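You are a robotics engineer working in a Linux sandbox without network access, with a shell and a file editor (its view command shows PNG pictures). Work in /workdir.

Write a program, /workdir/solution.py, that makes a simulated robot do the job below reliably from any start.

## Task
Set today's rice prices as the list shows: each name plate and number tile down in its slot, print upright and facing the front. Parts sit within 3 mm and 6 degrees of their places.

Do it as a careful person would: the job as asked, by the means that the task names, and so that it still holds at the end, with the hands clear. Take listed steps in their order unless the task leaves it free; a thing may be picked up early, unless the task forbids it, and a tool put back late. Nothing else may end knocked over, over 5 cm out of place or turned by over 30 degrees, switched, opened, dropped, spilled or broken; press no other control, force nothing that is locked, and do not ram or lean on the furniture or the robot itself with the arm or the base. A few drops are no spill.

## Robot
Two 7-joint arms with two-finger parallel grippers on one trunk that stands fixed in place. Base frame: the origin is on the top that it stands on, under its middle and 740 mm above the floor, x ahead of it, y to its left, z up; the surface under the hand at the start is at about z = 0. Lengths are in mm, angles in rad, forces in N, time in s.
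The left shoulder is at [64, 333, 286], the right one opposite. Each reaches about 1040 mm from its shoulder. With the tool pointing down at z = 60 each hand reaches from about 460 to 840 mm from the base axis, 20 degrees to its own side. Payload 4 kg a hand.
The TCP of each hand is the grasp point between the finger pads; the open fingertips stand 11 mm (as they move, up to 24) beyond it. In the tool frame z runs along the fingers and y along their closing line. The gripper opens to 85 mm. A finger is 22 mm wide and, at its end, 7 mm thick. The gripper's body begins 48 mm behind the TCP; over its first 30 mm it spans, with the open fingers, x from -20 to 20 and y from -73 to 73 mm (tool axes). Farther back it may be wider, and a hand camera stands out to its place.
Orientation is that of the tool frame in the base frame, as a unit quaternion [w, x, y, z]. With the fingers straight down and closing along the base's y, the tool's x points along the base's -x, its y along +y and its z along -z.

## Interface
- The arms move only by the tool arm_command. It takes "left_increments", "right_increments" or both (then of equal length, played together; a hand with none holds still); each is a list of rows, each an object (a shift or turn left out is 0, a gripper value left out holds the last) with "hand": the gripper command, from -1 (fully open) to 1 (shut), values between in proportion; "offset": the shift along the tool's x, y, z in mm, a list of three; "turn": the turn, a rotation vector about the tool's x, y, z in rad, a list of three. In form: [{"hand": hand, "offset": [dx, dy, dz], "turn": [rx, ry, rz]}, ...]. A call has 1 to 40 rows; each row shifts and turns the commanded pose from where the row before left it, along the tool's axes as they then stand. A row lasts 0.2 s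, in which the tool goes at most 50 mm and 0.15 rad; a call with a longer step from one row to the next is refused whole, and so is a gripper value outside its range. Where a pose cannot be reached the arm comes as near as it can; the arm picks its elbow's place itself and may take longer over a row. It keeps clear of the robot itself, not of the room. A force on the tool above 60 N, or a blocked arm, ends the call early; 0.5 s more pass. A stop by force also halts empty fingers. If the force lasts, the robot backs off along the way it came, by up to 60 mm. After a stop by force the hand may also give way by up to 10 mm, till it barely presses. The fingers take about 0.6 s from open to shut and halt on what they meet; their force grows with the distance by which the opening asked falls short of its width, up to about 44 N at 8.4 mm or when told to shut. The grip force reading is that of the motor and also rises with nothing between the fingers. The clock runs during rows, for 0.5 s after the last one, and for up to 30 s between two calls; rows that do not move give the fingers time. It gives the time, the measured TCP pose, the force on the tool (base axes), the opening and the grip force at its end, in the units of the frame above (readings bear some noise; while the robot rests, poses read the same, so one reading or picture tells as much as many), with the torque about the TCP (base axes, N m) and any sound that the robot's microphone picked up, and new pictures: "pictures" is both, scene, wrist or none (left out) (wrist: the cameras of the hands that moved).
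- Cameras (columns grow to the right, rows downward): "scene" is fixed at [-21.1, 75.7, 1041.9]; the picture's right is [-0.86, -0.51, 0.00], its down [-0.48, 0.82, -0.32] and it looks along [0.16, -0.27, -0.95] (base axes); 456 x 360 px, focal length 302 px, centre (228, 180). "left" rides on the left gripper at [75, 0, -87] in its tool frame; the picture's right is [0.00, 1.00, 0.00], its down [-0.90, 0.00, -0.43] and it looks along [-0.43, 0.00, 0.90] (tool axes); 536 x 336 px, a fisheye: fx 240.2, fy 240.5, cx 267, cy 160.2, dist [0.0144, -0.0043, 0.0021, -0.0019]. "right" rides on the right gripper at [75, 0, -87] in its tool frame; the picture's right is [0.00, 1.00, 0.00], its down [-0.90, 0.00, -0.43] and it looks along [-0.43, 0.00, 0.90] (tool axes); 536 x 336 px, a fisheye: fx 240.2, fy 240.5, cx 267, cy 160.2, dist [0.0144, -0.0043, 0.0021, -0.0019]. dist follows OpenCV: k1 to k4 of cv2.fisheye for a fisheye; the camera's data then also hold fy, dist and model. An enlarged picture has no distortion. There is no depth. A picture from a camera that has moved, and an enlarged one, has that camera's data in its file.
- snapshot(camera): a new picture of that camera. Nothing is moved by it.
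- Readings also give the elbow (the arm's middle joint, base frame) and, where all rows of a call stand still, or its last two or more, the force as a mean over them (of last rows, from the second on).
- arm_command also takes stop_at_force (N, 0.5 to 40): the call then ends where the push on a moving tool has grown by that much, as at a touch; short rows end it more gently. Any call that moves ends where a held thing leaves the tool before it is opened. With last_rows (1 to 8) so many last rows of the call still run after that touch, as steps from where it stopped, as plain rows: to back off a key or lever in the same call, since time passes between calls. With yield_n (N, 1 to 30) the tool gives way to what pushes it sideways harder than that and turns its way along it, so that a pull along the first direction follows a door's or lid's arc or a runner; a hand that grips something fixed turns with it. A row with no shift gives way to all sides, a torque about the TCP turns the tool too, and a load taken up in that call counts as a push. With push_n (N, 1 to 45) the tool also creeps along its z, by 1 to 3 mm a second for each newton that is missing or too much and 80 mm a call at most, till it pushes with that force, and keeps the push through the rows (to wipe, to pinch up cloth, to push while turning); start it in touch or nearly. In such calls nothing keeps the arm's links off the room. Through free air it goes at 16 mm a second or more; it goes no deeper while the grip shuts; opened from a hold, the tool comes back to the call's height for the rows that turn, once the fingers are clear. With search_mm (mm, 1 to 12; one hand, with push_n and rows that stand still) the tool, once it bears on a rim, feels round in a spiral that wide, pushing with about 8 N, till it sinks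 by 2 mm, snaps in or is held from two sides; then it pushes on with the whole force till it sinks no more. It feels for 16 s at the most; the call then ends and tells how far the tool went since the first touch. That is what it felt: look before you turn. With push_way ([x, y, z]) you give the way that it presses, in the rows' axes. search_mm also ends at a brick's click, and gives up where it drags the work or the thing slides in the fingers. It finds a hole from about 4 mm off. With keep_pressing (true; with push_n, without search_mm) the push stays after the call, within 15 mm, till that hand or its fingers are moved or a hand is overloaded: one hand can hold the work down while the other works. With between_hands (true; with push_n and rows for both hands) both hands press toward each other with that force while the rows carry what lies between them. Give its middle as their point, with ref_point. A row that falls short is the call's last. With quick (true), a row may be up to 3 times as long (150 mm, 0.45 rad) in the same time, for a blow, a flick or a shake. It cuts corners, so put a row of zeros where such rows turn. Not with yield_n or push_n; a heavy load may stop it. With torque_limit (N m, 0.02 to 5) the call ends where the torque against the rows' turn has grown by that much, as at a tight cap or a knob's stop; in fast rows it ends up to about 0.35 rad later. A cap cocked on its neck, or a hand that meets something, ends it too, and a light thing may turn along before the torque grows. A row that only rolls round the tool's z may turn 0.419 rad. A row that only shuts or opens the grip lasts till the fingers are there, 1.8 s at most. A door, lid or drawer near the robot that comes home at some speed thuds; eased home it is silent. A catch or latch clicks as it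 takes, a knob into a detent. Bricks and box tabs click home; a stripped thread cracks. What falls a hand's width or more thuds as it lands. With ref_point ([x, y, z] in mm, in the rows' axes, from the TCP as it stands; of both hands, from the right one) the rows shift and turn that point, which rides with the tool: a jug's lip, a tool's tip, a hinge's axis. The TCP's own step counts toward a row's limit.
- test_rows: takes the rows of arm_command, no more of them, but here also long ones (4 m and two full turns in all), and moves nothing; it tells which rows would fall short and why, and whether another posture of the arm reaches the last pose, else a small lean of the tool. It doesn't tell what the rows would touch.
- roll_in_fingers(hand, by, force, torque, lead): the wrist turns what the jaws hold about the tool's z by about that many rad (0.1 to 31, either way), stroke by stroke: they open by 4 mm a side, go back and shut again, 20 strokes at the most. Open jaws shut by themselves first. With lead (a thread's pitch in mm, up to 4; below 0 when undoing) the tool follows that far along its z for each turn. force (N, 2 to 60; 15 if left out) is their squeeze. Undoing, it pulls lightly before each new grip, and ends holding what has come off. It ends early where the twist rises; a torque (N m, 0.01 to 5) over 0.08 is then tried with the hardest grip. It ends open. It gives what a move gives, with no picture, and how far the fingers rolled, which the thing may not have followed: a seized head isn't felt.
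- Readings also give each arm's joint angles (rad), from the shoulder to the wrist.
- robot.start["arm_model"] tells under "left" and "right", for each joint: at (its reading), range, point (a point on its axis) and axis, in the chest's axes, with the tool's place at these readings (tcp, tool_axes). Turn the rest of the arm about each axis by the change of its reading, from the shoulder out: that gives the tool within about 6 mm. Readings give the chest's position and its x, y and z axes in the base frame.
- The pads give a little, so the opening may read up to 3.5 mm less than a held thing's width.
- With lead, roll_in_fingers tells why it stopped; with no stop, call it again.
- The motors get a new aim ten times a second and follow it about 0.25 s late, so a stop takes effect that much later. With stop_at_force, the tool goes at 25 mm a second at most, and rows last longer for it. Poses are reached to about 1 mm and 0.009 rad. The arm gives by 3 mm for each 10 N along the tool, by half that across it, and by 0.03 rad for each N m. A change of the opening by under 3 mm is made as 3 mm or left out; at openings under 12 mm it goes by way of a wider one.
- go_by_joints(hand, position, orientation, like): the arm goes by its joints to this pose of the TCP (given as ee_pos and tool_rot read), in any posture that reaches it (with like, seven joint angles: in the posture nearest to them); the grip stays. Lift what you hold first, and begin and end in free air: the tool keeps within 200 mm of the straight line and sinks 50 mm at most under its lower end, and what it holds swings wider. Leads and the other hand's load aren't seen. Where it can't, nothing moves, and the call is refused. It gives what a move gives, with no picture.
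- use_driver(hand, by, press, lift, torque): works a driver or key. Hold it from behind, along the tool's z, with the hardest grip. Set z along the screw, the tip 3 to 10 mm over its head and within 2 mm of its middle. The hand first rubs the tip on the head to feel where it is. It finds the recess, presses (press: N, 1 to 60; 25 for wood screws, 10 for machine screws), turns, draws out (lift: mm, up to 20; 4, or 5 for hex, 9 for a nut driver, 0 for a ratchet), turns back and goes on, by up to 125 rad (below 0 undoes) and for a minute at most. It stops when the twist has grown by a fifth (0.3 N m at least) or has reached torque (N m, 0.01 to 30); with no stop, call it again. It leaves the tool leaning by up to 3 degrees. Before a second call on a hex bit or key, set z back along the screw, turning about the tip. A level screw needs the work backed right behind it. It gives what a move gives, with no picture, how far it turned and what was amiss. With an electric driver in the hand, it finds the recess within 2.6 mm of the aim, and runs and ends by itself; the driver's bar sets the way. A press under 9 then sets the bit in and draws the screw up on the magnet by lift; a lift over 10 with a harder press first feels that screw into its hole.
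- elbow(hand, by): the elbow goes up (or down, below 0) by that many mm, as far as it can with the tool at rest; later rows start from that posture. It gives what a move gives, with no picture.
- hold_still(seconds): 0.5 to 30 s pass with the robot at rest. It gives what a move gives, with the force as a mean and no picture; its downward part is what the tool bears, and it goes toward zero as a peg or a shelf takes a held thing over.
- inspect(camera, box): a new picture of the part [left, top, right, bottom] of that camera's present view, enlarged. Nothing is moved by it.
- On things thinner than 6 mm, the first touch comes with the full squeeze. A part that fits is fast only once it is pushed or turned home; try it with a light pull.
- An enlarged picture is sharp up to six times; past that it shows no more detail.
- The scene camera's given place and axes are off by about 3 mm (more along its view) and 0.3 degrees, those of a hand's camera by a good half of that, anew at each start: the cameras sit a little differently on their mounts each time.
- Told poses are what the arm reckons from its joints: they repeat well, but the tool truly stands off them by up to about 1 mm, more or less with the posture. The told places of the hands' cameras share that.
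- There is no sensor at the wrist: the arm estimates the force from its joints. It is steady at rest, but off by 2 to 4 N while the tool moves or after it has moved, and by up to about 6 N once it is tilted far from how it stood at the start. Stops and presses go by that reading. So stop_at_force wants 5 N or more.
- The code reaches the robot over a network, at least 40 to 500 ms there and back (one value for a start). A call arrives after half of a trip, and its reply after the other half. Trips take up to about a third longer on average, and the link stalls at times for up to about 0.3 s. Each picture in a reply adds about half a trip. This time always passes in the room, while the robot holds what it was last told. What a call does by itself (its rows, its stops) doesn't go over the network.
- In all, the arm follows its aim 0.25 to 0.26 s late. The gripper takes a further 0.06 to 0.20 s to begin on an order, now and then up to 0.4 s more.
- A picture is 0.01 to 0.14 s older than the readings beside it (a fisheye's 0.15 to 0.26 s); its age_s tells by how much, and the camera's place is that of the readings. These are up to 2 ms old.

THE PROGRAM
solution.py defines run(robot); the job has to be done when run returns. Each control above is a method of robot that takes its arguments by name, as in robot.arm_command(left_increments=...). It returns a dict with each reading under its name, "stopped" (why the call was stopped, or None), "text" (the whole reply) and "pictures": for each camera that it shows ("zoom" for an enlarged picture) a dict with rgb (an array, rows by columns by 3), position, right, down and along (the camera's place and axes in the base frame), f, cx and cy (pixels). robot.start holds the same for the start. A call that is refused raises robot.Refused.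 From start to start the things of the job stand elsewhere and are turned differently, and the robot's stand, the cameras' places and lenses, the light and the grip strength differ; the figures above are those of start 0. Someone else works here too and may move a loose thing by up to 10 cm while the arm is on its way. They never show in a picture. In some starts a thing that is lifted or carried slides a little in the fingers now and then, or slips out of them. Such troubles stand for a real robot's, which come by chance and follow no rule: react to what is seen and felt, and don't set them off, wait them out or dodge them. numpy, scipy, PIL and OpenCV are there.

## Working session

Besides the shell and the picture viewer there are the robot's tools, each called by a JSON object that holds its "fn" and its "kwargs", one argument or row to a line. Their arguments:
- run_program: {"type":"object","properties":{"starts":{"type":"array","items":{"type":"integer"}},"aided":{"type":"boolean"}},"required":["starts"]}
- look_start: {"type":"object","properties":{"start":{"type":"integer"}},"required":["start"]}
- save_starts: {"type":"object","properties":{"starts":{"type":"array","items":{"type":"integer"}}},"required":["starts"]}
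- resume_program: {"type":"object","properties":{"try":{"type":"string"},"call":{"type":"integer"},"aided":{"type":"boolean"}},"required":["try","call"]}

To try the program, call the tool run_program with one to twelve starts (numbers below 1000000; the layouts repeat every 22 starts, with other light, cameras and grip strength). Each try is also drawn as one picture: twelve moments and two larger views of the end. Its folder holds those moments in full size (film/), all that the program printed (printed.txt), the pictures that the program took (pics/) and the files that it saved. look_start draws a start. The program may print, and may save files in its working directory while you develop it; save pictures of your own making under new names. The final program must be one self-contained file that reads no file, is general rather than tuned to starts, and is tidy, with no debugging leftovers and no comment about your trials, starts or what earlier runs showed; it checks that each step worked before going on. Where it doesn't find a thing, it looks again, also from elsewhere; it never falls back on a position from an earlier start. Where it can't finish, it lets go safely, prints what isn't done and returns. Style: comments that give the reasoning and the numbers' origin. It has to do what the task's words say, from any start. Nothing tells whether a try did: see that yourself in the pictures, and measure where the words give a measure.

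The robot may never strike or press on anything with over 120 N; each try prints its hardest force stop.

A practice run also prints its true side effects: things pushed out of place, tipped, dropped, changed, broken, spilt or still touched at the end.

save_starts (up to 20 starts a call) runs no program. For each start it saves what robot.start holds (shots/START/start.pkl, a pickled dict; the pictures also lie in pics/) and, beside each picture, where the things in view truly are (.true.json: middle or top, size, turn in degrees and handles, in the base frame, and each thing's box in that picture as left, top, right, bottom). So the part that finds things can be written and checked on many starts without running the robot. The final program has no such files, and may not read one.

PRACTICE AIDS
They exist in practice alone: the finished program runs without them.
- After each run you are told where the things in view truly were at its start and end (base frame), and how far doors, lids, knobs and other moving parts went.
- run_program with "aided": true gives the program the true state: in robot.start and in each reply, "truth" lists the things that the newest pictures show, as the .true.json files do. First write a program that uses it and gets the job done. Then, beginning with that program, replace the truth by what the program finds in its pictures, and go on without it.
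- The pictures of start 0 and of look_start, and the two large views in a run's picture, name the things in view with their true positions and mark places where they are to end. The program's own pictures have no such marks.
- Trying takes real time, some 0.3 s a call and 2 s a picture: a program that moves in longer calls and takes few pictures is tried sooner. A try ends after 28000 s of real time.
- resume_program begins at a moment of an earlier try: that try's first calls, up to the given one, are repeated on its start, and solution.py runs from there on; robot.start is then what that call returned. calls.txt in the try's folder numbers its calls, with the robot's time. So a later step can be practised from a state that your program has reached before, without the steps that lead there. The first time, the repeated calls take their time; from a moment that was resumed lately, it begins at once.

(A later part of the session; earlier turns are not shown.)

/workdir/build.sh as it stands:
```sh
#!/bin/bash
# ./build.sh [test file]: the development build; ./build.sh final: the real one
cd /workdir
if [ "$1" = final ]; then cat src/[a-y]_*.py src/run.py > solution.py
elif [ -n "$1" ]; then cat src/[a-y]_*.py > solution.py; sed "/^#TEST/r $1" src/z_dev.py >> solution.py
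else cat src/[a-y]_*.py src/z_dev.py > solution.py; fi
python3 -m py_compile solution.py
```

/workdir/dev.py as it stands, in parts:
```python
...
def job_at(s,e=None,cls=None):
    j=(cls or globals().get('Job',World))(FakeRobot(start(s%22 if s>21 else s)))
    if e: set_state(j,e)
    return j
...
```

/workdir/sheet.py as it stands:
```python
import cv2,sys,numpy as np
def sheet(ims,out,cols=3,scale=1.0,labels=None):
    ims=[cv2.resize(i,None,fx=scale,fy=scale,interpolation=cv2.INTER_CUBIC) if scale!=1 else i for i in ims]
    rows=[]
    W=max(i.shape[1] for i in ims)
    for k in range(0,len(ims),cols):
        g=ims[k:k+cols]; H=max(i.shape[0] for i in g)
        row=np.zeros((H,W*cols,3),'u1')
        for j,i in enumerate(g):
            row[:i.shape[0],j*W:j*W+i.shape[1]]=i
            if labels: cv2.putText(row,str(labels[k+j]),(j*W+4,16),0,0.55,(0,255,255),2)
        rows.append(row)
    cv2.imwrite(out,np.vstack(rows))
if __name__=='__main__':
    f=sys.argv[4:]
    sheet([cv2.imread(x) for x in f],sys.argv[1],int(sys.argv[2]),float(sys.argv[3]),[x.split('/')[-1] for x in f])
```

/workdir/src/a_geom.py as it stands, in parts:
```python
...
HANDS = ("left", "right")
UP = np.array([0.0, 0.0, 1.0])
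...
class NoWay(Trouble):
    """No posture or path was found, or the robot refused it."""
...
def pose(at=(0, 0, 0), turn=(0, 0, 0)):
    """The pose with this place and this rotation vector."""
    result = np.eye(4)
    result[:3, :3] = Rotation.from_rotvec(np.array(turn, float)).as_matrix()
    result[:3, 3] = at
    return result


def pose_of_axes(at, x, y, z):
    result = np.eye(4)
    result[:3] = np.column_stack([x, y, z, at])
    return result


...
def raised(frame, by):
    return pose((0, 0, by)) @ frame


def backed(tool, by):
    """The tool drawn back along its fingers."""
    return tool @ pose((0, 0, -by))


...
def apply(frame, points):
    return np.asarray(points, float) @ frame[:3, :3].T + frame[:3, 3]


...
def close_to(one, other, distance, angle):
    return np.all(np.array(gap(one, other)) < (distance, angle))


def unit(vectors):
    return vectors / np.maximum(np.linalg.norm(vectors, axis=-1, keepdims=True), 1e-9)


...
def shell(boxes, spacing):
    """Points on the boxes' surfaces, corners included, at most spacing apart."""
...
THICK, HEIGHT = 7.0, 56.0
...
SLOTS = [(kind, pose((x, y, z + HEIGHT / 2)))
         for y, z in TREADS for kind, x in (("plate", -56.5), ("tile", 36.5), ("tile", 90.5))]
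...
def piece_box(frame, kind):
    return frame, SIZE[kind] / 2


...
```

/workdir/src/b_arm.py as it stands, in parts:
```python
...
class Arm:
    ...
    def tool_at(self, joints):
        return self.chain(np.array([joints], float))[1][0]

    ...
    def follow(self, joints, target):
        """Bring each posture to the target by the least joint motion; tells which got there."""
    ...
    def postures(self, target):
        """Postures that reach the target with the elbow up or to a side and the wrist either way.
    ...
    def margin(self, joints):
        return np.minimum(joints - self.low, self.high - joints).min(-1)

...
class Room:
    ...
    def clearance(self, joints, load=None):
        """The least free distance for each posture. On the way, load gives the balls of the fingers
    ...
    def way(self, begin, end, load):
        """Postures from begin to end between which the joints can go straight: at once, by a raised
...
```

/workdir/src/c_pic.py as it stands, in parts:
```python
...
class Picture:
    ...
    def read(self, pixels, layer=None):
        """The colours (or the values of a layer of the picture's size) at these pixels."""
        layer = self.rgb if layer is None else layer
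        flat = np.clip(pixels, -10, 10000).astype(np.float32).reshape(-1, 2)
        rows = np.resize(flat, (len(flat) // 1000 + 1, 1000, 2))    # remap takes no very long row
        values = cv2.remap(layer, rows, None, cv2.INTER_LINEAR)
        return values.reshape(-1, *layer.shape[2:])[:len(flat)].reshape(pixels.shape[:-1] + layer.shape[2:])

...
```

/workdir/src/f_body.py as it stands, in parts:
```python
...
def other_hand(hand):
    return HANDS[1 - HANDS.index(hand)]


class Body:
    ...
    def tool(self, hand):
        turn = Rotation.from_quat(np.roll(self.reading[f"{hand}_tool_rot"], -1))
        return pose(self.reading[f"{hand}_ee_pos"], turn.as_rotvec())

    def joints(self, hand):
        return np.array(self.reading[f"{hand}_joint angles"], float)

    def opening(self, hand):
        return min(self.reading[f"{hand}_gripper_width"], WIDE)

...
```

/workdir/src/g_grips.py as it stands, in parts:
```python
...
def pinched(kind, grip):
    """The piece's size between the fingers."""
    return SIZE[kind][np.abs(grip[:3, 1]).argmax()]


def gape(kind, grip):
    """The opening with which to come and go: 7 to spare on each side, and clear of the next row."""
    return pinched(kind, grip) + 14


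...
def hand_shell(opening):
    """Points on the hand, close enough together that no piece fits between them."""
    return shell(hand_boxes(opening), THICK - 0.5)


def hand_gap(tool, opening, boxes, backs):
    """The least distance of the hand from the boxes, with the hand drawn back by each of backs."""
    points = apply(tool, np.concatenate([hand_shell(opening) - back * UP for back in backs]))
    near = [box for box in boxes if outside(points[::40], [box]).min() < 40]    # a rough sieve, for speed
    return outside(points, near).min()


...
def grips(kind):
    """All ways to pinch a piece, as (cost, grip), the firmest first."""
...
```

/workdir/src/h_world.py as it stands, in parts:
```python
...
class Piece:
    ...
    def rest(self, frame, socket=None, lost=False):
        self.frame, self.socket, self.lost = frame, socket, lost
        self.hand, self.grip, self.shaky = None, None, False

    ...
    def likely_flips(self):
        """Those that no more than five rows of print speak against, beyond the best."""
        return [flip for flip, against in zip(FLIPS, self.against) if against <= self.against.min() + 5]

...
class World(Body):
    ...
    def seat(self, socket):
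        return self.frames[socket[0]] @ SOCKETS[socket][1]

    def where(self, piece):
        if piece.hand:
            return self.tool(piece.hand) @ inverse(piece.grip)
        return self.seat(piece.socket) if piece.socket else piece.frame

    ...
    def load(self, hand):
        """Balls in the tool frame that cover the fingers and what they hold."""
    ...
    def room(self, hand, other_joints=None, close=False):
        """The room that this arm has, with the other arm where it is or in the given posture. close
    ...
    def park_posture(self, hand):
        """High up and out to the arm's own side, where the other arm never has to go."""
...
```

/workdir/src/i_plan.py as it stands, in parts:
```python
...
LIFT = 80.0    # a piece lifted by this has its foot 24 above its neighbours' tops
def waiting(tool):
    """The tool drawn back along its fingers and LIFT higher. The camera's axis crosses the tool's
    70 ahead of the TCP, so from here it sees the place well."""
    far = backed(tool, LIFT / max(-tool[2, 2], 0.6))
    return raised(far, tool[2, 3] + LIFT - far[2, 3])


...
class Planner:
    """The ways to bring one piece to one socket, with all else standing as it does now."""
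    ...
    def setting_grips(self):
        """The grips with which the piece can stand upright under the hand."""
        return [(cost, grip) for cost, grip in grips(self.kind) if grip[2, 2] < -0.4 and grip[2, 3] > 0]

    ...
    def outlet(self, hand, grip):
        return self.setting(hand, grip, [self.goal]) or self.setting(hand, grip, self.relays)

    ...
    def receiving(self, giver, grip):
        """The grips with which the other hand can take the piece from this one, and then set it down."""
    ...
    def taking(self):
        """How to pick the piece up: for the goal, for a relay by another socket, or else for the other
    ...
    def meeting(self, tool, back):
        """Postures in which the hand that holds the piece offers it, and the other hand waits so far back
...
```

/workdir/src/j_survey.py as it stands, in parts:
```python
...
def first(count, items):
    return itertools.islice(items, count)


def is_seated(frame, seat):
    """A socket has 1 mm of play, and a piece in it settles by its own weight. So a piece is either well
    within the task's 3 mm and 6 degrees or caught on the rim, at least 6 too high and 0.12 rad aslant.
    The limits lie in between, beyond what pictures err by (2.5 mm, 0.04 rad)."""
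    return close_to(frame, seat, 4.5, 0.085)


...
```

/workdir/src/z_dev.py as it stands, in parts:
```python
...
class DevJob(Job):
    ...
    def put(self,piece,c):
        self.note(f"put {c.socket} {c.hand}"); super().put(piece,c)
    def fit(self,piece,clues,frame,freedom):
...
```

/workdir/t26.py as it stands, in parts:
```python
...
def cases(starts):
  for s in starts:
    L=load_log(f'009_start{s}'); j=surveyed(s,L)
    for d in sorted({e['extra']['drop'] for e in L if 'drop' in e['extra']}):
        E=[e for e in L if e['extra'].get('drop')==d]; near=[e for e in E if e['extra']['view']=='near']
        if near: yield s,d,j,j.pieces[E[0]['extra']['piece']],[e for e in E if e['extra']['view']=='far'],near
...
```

View /workdir/view/a.png

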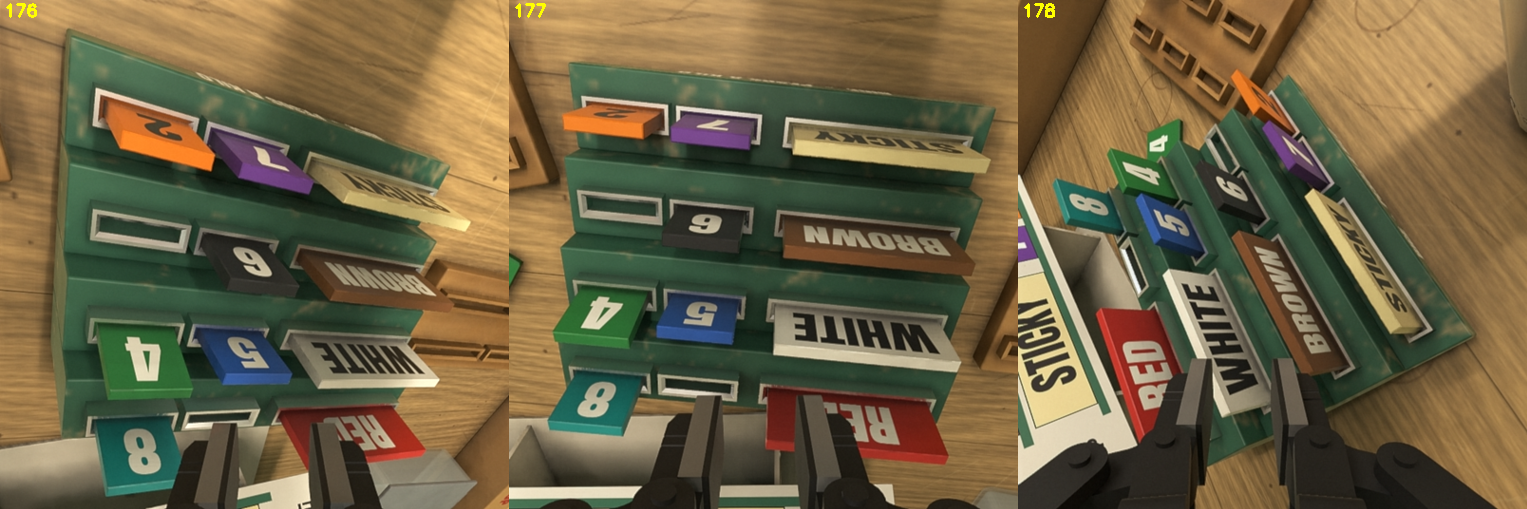

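```bash
cd /workdir && python3 - <<'EOF'
p='src/j_survey.py'; s=open(p).read()
i=s.index('    """A socket has 1 mm of play'); k=s.index('    return close_to(frame, seat, 4.5, 0.085)')
s=s[:i]+'''    """A socket's play keeps a piece that is down in it within the task's 3 mm and 6 degrees. One that is
    caught on the rim is at least 6 too high and 0.12 rad aslant. The limits lie in between, and beyond
    what a picture errs by (2.5 mm, 0.04 rad)."""
'''+s[k:]
open(p,'w').write(s)
EOF
./build.sh; ls -la /tmp/loose_*; cat t26.py; cat t20.py | head -40
```

```text
-rw-r--r-- 1 agent agent  8309 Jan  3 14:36 /tmp/loose_13.pkl
-rw-r--r-- 1 agent agent 10511 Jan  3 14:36 /tmp/loose_8.pkl
# loose pieces offline with the real classes
from dev import *
def surveyed(s,L):
    j=job_at(s,cls=Surveyor); cells,T=pickle.load(open(f'/tmp/col_{s}.pkl','rb'))
    mounts={e['camera']:e['mount'] for e in L if e['mount'] is not None}
    j.album=[pic(j,e) for e in L[:12]]; j.overview=j.album[:3]; set_state(j,L[12]); j.mount.update(mounts)
    j.cells=list(cells)
    for q,t in zip(j.pieces,T): q.tone=t[0]
    j.match(); j.learn_scenery(); return j
def cases(starts):
  for s in starts:
    L=load_log(f'009_start{s}'); j=surveyed(s,L)
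    for d in sorted({e['extra']['drop'] for e in L if 'drop' in e['extra']}):
        E=[e for e in L if e['extra'].get('drop')==d]; near=[e for e in E if e['extra']['view']=='near']
        if near: yield s,d,j,j.pieces[E[0]['extra']['piece']],[e for e in E if e['extra']['view']=='far'],near
if __name__=='__main__':
  ims=[];lab=[];out=[]
  for s,d,j,piece,far,near in cases(map(int,sys.argv[1:])):
    t=time.time(); true=near[0]['extra']['true']; tc=np.array(true['centre'])
    P=[pic(j,e) for e in near]
    F,sure=j.best_pose(piece,P,tc+(12,-9,0))
    # false alarms: the same pictures, asking for the pieces still in their holders far away
    rng=np.random.default_rng(d); fa=[]
    for q in rng.permutation([q for q in j.pieces if q.socket and np.linalg.norm(j.where(q)[:3,3]-tc)>170])[:1]:
        so=q.socket; q.rest(pose(tc),lost=True); piece.rest(F); fa.append((j.pieces.index(q),round(float(j.best_pose(q,P,tc+(12,-9,0))[1]),2))); q.rest(None,so)
    piece.rest(F); piece.against=np.zeros(4)
    for p in P: piece.learn(against_flips(p,piece.kind,piece.frame,j.boxes(but=piece)))
    F=piece.frame
    print(s,d,true['name'][:12],'n',len(P),f'sure {sure:.2f}','false',fa,'err',F[:3,3]-tc,'tilt',round(np.degrees(np.arccos(abs(F[2,2])))),true['tilt'],'against',piece.against,f'{time.time()-t:.1f}s',flush=True)
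    M=piece_model(piece.kind); p=min(P,key=lambda p:unit(apply(inverse(F),p.eye))[1]); im=draw(p,M.edges,F,placed(F,M.boxes))
    a,b=p.project(apply(F,[[0,-3.5,0],[0,-3.5,40]])).astype(int); cv2.arrowedLine(im,tuple(a),tuple(b),(0,255,255) if apply(inverse(F),p.eye)[1]<0 else (255,0,0),2)
    im=np.pad(im,((120,120),(120,120),(0,0))); ims.append(im[a[1]:a[1]+240,a[0]:a[0]+240,::-1]); lab.append(f"{s}.{d}")
    out.append((s,d,j.pieces.index(piece),F,piece.against.copy(),near[-1]['frames'],near[-1]['sockets'],tc))
  sheet(ims,f'view/a{sys.argv[1]}.png',6,1,lab); pickle.dump(out,open(f'/tmp/loose_{sys.argv[1]}.pkl','wb'))
from dev import *
B=pickle.load(open('boards.pkl','rb'))
t=time.time()
for k in SIZE: print(k,len(grips(k)),len(hand_shell(21.0)),time.time()-t)
def layout(s):
    j=job_at(s); j.frames=pickle.load(open(f'shots/{s}/frames.pkl','rb')); T=truth(s)
    if s in (7,8,11,14): j.frames['plate']=T['plate']
    if s==15: j.frames['list']=T['list']
    return j
if __name__=='__main__':
  order=[1,5,7,3,6,4,0,10,11,2,12,8]
  for s in map(int,sys.argv[1:]):
    j=layout(s); out=[]; t=time.time()
    rng=np.random.default_rng(s); pl=list(rng.permutation(4)); tl=list(4+rng.permutation(9))
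    for slot in range(12):
        piece=j.pieces[(pl if slot%3==0 else tl).pop()]; goal=('board',slot)
        P=Planner(j,piece,goal)
        c=P.direct(j.where(piece),goal); tag=''
        if not c:
            try: c=P.taking(); o=P.outlet(c.hand,c.grip); tag=f'via{o.socket}'
            except NoWay: tag='NONE'
        out.append(f"{c.hand[0]}{c.cost:.1f}/{np.degrees(np.arcsin(c.grip[2,0])):.0f}{tag}" if c else tag)
        piece.socket=goal
    print(s,' '.join(out),f'{time.time()-t:.0f}s',flush=True)
```

```bash
cd /workdir && mkdir -p keep && cp /tmp/loose_*.pkl /tmp/col_*.pkl keep/ 2>/dev/null; cat > t37.py <<'EOF'
# planning for the recorded drops
from dev import *
order=[1,5,7,3,6,4,0,10,11,2,12,8]
def put_arm(j,hand,q):
    T=j.arms[hand].tool_at(q); j.reading[hand+'_joint angles']=q; j.reading[hand+'_ee_pos']=T[:3,3]; j.reading[hand+'_tool_rot']=np.roll(Rotation.from_matrix(T[:3,:3]).as_quat(),1)
def gtxt(g): return f"{g[:3,3].round()} w{g[:3,2].round(1)} c{np.abs(g[:3,1]).argmax()}"
def plan(j,piece,goal):
    t=time.time(); txt=[]
    try:
        for step in range(6):
            P=Planner(j,piece,goal)
            if not piece.hand:
                c=P.taking(); txt.append(f"take {c.hand[0]} {c.cost:.1f} {gtxt(c.grip)}")
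                o=other_hand(c.hand); put_arm(j,o,j.park_posture(o)); j.parked={o}
                put_arm(j,c.hand,c.posture); piece.hand,piece.grip,piece.socket=c.hand,c.grip,None; j.reading[c.hand+'_gripper_width']=pinched(piece.kind,c.grip)
                if len(piece.likely_flips())>1: piece.against[1:]+=99; txt.append('show')
                continue
            c=P.outlet(piece.hand,piece.grip)
            if c:
                txt.append(f"put {c.socket}"); j.room(c.hand).way(j.joints(c.hand),c.posture,j.load(c.hand)); put_arm(j,c.hand,c.posture); piece.rest(None,c.socket)
                if c.socket==goal: break
                continue
            giver=piece.hand; taker=other_hand(giver); j.reading[taker+'_gripper_width']=21
            for n,g in enumerate(first(12,P.receiving(giver,piece.grip))):
                offer,wait=P.meeting(g,100)
                if offer is not None: break
            else: raise NoWay('no meeting')
            j.room(giver).way(j.joints(giver),offer,j.load(giver)); put_arm(j,giver,offer)
            j.room(taker).way(j.joints(taker),wait,j.load(taker)); F=j.where(piece)
            put_arm(j,taker,j.arms[taker].follow(wait[None],F@g)[0][0]); put_arm(j,giver,j.arms[giver].follow(offer[None],backed(j.tool(giver),100))[0][0])
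            piece.hand,piece.grip=taker,g; j.reading[taker+'_gripper_width']=7; j.parked=set(); txt.append(f"over({n}) {gtxt(g)}")
            q=j.park_posture(giver); j.room(giver).way(j.joints(giver),q,j.load(giver)); put_arm(j,giver,q); j.parked={giver}
    except Trouble as e: txt.append(f'FAIL {e}')
    return ' | '.join(txt)+f' {time.time()-t:.0f}s'
if __name__=='__main__':
  for f in sys.argv[1:]:
    for s,d,k,F,against,frames,sockets,tc in pickle.load(open(f'keep/loose_{f}.pkl','rb')):
        j=job_at(s); j.frames=dict(frames)
        for p,so in zip(j.pieces,sockets):
            p.socket=so
            if so is None: p.rest(pose((300,0,0)),lost=True)
        piece=j.pieces[k]; piece.rest(F); piece.against=against.copy()
        used={p.socket for p in j.pieces}
        goal=('board',order.index(k)) if k in order and ('board',order.index(k)) not in used else next(('board',n) for n in range(12) if SLOTS[n][0]==piece.kind and ('board',n) not in used)
        print(s,d,piece.kind,F[:3,3].round(),'up',F[2,:3].round(1),len(piece.likely_flips()),plan(j,piece,goal),flush=True)
EOF
(OMP_NUM_THREADS=1 timeout 560 python3 t37.py 8 > /tmp/p8.txt 2>&1 &) ; OMP_NUM_THREADS=1 timeout 560 python3 t37.py 13 > /tmp/p13.txt 2>&1; sleep 5; cat /tmp/p8.txt /tmp/p13.txt
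```

```text
8 0 tile [ 223. -345.   30.] up [ 0.3 -1.   0. ] 1 FAIL no grip on it leads to its slot 36s
8 1 plate [181. -24.   4.] up [0. 1. 0.] 2 FAIL no grip on it leads to its slot 0s
8 2 plate [139. -77.   7.] up [-0.  -1.   0.2] 1 FAIL no grip on it leads to its slot 17s
8 3 tile [ 162. -149.    4.] up [0. 1. 0.] 2 take l 11.7 [ 0. 20. -0.] w[ 0. -1.  0.] c0 | show | over(0) [ 0.  0. 20.] w[ 0.  0. -1.] c1 | put ('board', 8) 8s
8 4 plate [293.  78.  28.] up [-0.  0.  1.] 1 take l 0.7 [ 0.  0. 20.] w[ 0.  0. -1.] c1 | put ('board', 9) 0s
13 0 tile [105.  93.   4.] up [0. 1. 0.] 2 take r 12.5 [ 0. 20. 14.] w[-0. -1.  0.] c0 | show | over(0) [ 7. -0. 36.] w[-0.2  0.  -1. ] c1 | put ('board', 1) 5s
13 1 tile [264.  74.  14.] up [-0.5  0.8  0. ] 2 take l 14.3 [-25.  19.   0.] w[ 0.7 -0.7  0. ] c2 | show | over(0) [ 9. -0. 19.] w[-0.5  0.  -0.9] c1 | put ('board', 5) 8s
13 2 tile [137. 177.  15.] up [-0.   0.9  0.4] 2 take r 12.2 [ 0. 20.  0.] w[-0. -1.  0.] c0 | show | over(0) [ 1.  0. 20.] w[-0.2  0.  -1. ] c1 | put ('board', 2) 9s
13 3 plate [224. 517.   3.] up [0. 1. 0.] 2 FAIL no grip on it leads to its slot 0s
13 4 tile [250. 174.  74.] up [-0.  0.  1.] 1 take r 2.9 [ 0.  0. 36.] w[ 0.  0. -1.] c1 | put ('board', 10) 3s
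13 5 plate [307. 277.  98.] up [ 0. -0.  1.] 1 take r 3.7 [ 0.  0. 36.] w[ 0.  0. -1.] c1 | put ('board', 9) 4s
14 0 plate [247.  72.  48.] up [-0. -0.  1.] 1 FAIL no grip on it leads to its slot 17s
14 1 plate [ 353. -115.  122.] up [ 0. -0.  1.] 1 take l 0.3 [ 0.  0. 20.] w[ 0.  0. -1.] c1 | put ('board', 6) 0s
14 2 tile [ 260. -245.   49.] up [ 0.  -0.3  0.9] 1 take l 5.4 [ 0.  0. 25.] w[ 0. -0. -1.] c0 | put ('board', 8) 6s
14 3 tile [ 313. -207.   98.] up [-0.  0.  1.] 1 take l 0.4 [ 0.  0. 20.] w[ 0.  0. -1.] c1 | put ('board', 10) 0s
14 4 tile [ 372. -371.   49.] up [-0.  0.  1.] 1 take l 3.3 [-2.  0. 20.] w[ 0.3 -0.  -0.9] c1 | put ('board', 2) 3s
14 5 tile [ 524. -189.    8.] up [-0.  1.  0.] 2 FAIL no grip on it leads to its slot 1s
14 6 tile [ 350. -245.   98.] up [ 0. -0.  1.] 1 take r 3.4 [ 0.  0. 36.] w[ 0.  0. -1.] c1 | put ('board', 11) 4s
14 7 tile [ 310. -394.   28.] up [0. 0. 1.] 4 take r 12.6 [-9.  0. 35.] w[ 0.5 -0.  -0.9] c1 | show | put ('board', 1) 10s
```

```bash
cd /workdir && cat > t38.py <<'EOF'
from t37 import *
from collections import Counter
def snap(piece,frame):
    corners = shell([piece_box(frame, piece.kind)], 100)
    if corners[:, 2].max() < THICK + 3 and abs(frame[2, 1]) > 0.995:
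        x, y = unit(frame[:3, 0] * (1, 1, 0)), np.sign(frame[2, 1]) * UP
        frame = pose_of_axes((*frame[:2, 3], THICK / 2), x, y, np.cross(x, y))
    return frame
def why(P,hand,frame,grip):
    tool=frame@grip; shut,wide=pinched(P.kind,grip),gape(P.kind,grip); arm,room=P.world.arms[hand],P.rooms[hand]
    if tool[2,2]>-0.4: return 'dir'
    if apply(tool, hand_shell(shut))[:, 2].min() < 0.5: return 'table'
    down=arm.postures(tool)
    if not len(down): return 'ik'
    free=room.clearance(down); good=np.ones(len(down),bool)
    if free.max()<=4: return 'room0'
    for target in (raised(tool, LIFT), waiting(tool)):
        joints, there = arm.follow(down, target)
        good &= there & (arm.margin(joints) > 0.03) & (np.abs(joints - down).max(1) < 0.9); free=np.minimum(free,room.clearance(joints))
    if not good.any(): return 'follow'
    if not (good&(free>4)).any(): return 'room'
    if hand_gap(tool, wide, P.boxes, (0, 12, 35, 70))<0.3: return 'spare'
    if min(hand_gap(raised(tool, up), shut, P.boxes, [0]) for up in (0, 25, 60)) < 0: return 'lift'
    return 'OK'
if __name__=='__main__':
  for f in (8,13):
    for s,d,k,F,against,frames,sockets,tc in pickle.load(open(f'keep/loose_{f}.pkl','rb')):
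        if (s,d) not in [(8,0),(8,1),(8,2),(13,3),(14,0)]: continue
        j=job_at(s); j.frames=dict(frames)
        for p,so in zip(j.pieces,sockets):
            p.socket=so
            if so is None: p.rest(pose((300,0,0)),lost=True)
        piece=j.pieces[k]; F=snap(piece,F); piece.rest(F); piece.against=against.copy()
        used={p.socket for p in j.pieces}
        goal=('board',order.index(k)) if k in order and ('board',order.index(k)) not in used else next(('board',n) for n in range(12) if SLOTS[n][0]==piece.kind and ('board',n) not in used)
        P=Planner(j,piece,goal)
        print(s,d,goal,F[:3,3].round(),{o:xy(G).round() for o,G in j.frames.items()})
        for h in HANDS: print('   ',h,Counter((why(P,h,F,g),int(np.abs(g[:3,1]).argmax())) for c,g in grips(piece.kind) if (F@g)[2,2]<-0.4), 'goal',Counter(why(P,h,j.seat(goal),g) for c,g in P.setting_grips()))
EOF
OMP_NUM_THREADS=1 python3 t38.py
```

```text
8 0 ('board', 1) [ 223. -345.   30.] {'list': array([ 584., -137.,   -0.,  -84.]), 'board': array([ 316., -116.,   -0.,  -85.]), 'tile': array([ 236., -400.,   -0.,  -99.]), 'plate': array([ 188.,  155.,   -1., -100.])}
    left Counter({('room0', 2): 46, ('ik', 0): 39, ('spare', 0): 28, ('ik', 2): 27, ('room0', 0): 20, ('table', 2): 9, ('follow', 2): 6, ('spare', 2): 6, ('table', 0): 6, ('room', 0): 3, ('room', 2): 2}) goal Counter({'OK': 122, 'follow': 39, 'ik': 32, 'spare': 14, 'room0': 11, 'lift': 2})
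    right Counter({('ik', 0): 68, ('ik', 2): 60, ('spare', 2): 25, ('spare', 0): 16, ('table', 2): 9, ('table', 0): 6, ('room0', 0): 6, ('room0', 2): 2}) goal Counter({'OK': 97, 'ik': 80, 'spare': 22, 'room0': 18, 'room': 2, 'follow': 1})
8 1 ('board', 3) [181. -24.   4.] {'list': array([ 584., -137.,   -0.,  -84.]), 'board': array([ 316., -116.,   -0.,  -85.]), 'tile': array([ 236., -400.,   -0.,  -99.]), 'plate': array([ 187.,  155.,   -1., -100.])}
    left Counter({('table', 2): 54, ('spare', 2): 28, ('ik', 2): 10, ('follow', 2): 4}) goal Counter({'OK': 98, 'ik': 36, 'follow': 16, 'spare': 6})
    right Counter({('table', 2): 54, ('spare', 2): 23, ('ik', 2): 14, ('room0', 2): 3, ('room', 2): 2}) goal Counter({'OK': 124, 'spare': 20, 'follow': 12})
8 2 ('board', 6) [139. -77.   7.] {'list': array([ 584., -137.,   -0.,  -84.]), 'board': array([ 316., -116.,   -0.,  -85.]), 'tile': array([ 236., -400.,   -0.,  -99.]), 'plate': array([ 187.,  155.,   -1., -100.])}
    left Counter({('table', 2): 96}) goal Counter({'OK': 106, 'ik': 20, 'follow': 18, 'spare': 8, 'room': 4})
    right Counter({('table', 2): 96}) goal Counter({'OK': 118, 'spare': 18, 'follow': 18, 'room': 2})
13 3 ('board', 0) [224. 517.   4.] {'list': array([536., 152.,  -1., -91.]), 'board': array([261., 231.,  -0., -96.]), 'tile': array([226., -65.,  -2., -71.]), 'plate': array([ 357.,  545.,   -2., -103.])}
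    left Counter({('table', 2): 54, ('ik', 2): 20, ('OK', 2): 18, ('room', 2): 4}) goal Counter({'ik': 92, 'OK': 42, 'spare': 18, 'room0': 4})
    right Counter({('table', 2): 54, ('ik', 2): 32, ('OK', 2): 6, ('spare', 2): 4}) goal Counter({'OK': 75, 'ik': 60, 'follow': 12, 'spare': 7, 'room0': 2})
14 0 ('board', 9) [247.  72.  48.] {'list': array([ 623., -171.,   -0.,  -92.]), 'board': array([ 303., -179.,    0.,  -85.]), 'tile': array([ 389., -457.,   -1.,  -93.]), 'plate': array([186., 101.,  -1., -66.])}
    left Counter({('spare', 1): 84, ('ik', 1): 64, ('room0', 1): 17, ('follow', 1): 7, ('table', 1): 4}) goal Counter({'OK': 94, 'ik': 36, 'follow': 16, 'lift': 10})
    right Counter({('spare', 1): 119, ('room0', 1): 49, ('room', 1): 4, ('table', 1): 4}) goal Counter({'OK': 126, 'lift': 13, 'follow': 10, 'spare': 7})
```

```bash
cat /tmp/p8.txt | tail -n +6; python3 -c "import mujoco" ; pip list 2>/dev/null | head -30
```

```text
8 5 tile [314. -35.  90.] up [1. 0. 0.] 1 take r 8.1 [27.  0. 17.] w[-0.9 -0.  -0.5] c1 | put ('board', 10) 37s
8 6 plate [160. -47.  11.] up [-0.1 -1.   0.2] 2 take l 11.8 [  0. -17.   0.] w[0. 1. 0.] c2 | show | over(0) [-40.   0.  18.] w[ 0.8  0.  -0.6] c1 | put ('board', 0) 3s
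8 7 tile [ 135. -353.    3.] up [-0. -1.  0.] 1 FAIL no grip on it leads to its slot 38s
9 0 tile [ 185. -372.   14.] up [ 0.1 -0.9 -0.3] 1 take l 12.5 [  0. -20.   0.] w[0. 1. 0.] c0 | over(0) [-2.  0. 36.] w[ 0.3 -0.  -0.9] c1 | put ('board', 1) 32s
9 1 tile [ 243. -367.    4.] up [0. 1. 0.] 2 FAIL no grip on it leads to its slot 1s
9 2 plate [ 296. -135.   97.] up [-0.  -0.3  0.9] 1 FAIL no grip on it leads to its slot 14s
9 3 tile [ 269. -363.   10.] up [ 0.  1. -0.] 2 FAIL no grip on it leads to its slot 1s
9 4 tile [ 304. -284.  123.] up [-0.  0.  1.] 1 take l 0.8 [ 0.  0. 20.] w[ 0.  0. -1.] c1 | put ('board', 4) 0s
9 5 tile [  80. -227.    3.] up [-0. -1.  0.] 1 take l 13.1 [  0. -22.   6.] w[ 0.   1.  -0.3] c0 | over(0) [ 0.  0. 20.] w[ 0.  0. -1.] c1 | put ('board', 11) 37s
9 6 tile [ 249. -485.   40.] up [-1. -0. -0.] 1 take r 8.8 [-27.   0.  17.] w[ 0.9 -0.  -0.5] c1 | put ('board', 10) 34s
```

```bash
cd /workdir && cat > t39.py <<'EOF'
from t26 import *
ims=[];lab=[]
for s,d,j,piece,far,near in cases([8,9,14]):
    if (s,d) in [(8,0),(8,1),(8,2),(8,7),(9,1),(9,2),(9,3),(14,0),(14,5)]:
        for e in near[:2]: ims.append(e['data']['rgb'][...,::-1]); lab.append(f'{s}.{d}')
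sheet(ims,'view/a.png',6,0.47,lab)
EOF
OMP_NUM_THREADS=1 python3 t39.py; sed -i 's/\[(8,0),(8,1),(8,2),(13,3),(14,0)\]/[(8,7),(9,1),(9,2),(9,3)]/' t38.py; OMP_NUM_THREADS=1 python3 t38.py | cut -c1-250
```

```text
8 7 ('board', 4) [ 135. -353.    4.] {'list': array([ 584., -137.,   -0.,  -84.]), 'board': array([ 316., -116.,   -0.,  -85.]), 'tile': array([ 236., -400.,   -0.,  -99.]), 'plate': array([ 187.,  154.,   -2., -101.])}
    left Counter({('table', 2): 54, ('table', 0): 54, ('room0', 0): 24, ('ik', 2): 18, ('ik', 0): 18, ('room0', 2): 16, ('spare', 2): 8}) goal Counter({'OK': 130, 'follow': 36, 'ik': 34, 'room0': 8, 'spare': 6, 'room': 4, 'lift': 2})
    right Counter({('table', 2): 54, ('table', 0): 54, ('ik', 2): 36, ('ik', 0): 34, ('spare', 0): 7, ('spare', 2): 6, ('room', 0): 1}) goal Counter({'OK': 154, 'spare': 30, 'ik': 22, 'room0': 8, 'room': 6})
9 1 ('board', 7) [ 243. -367.    4.] {'list': array([ 539., -268.,    0.,  -83.]), 'board': array([ 252., -200.,    1.,  -90.]), 'tile': array([ 230., -505.,   -0.,  -91.]), 'plate': array([233., 106.,  -0., -92.])}
    left Counter({('table', 2): 54, ('table', 0): 54, ('spare', 2): 22, ('ik', 2): 18, ('ik', 0): 18, ('spare', 0): 16, ('room0', 0): 6, ('follow', 2): 2, ('follow', 0): 2}) goal Counter({'OK': 105, 'ik': 58, 'room0': 22, 'follow': 18, 'spare': 15, '
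    right Counter({('table', 2): 54, ('table', 0): 54, ('ik', 0): 26, ('ik', 2): 24, ('spare', 2): 18, ('spare', 0): 10, ('room0', 0): 6}) goal Counter({'OK': 149, 'ik': 30, 'spare': 23, 'room0': 10, 'room': 8})
9 2 ('board', 6) [ 296. -135.   97.] {'list': array([ 539., -268.,    0.,  -83.]), 'board': array([ 252., -200.,    1.,  -90.]), 'tile': array([ 230., -505.,   -0.,  -91.]), 'plate': array([234., 106.,  -0., -92.])}
    left Counter({('spare', 1): 108, ('ik', 1): 54, ('follow', 1): 14}) goal Counter({'OK': 94, 'ik': 30, 'follow': 26, 'spare': 6})
    right Counter({('spare', 1): 150, ('follow', 1): 24, ('room0', 1): 2}) goal Counter({'OK': 101, 'ik': 32, 'spare': 13, 'follow': 10})
9 3 ('board', 8) [ 269. -363.   10.] {'list': array([ 539., -268.,    0.,  -83.]), 'board': array([ 252., -200.,    1.,  -90.]), 'tile': array([ 230., -505.,   -0.,  -91.]), 'plate': array([234., 106.,  -0., -92.])}
    left Counter({('table', 2): 54, ('table', 0): 54, ('ik', 2): 20, ('ik', 0): 20, ('spare', 0): 14, ('room0', 2): 12, ('room0', 0): 6, ('spare', 2): 4, ('room', 2): 4, ('follow', 2): 2, ('follow', 0): 2}) goal Counter({'OK': 87, 'ik': 86, 'room0': 
    right Counter({('table', 2): 54, ('table', 0): 54, ('ik', 2): 24, ('spare', 0): 22, ('ik', 0): 14, ('spare', 2): 12, ('room0', 2): 6, ('room0', 0): 6}) goal Counter({'OK': 151, 'ik': 26, 'spare': 25, 'room': 10, 'room0': 8})
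```

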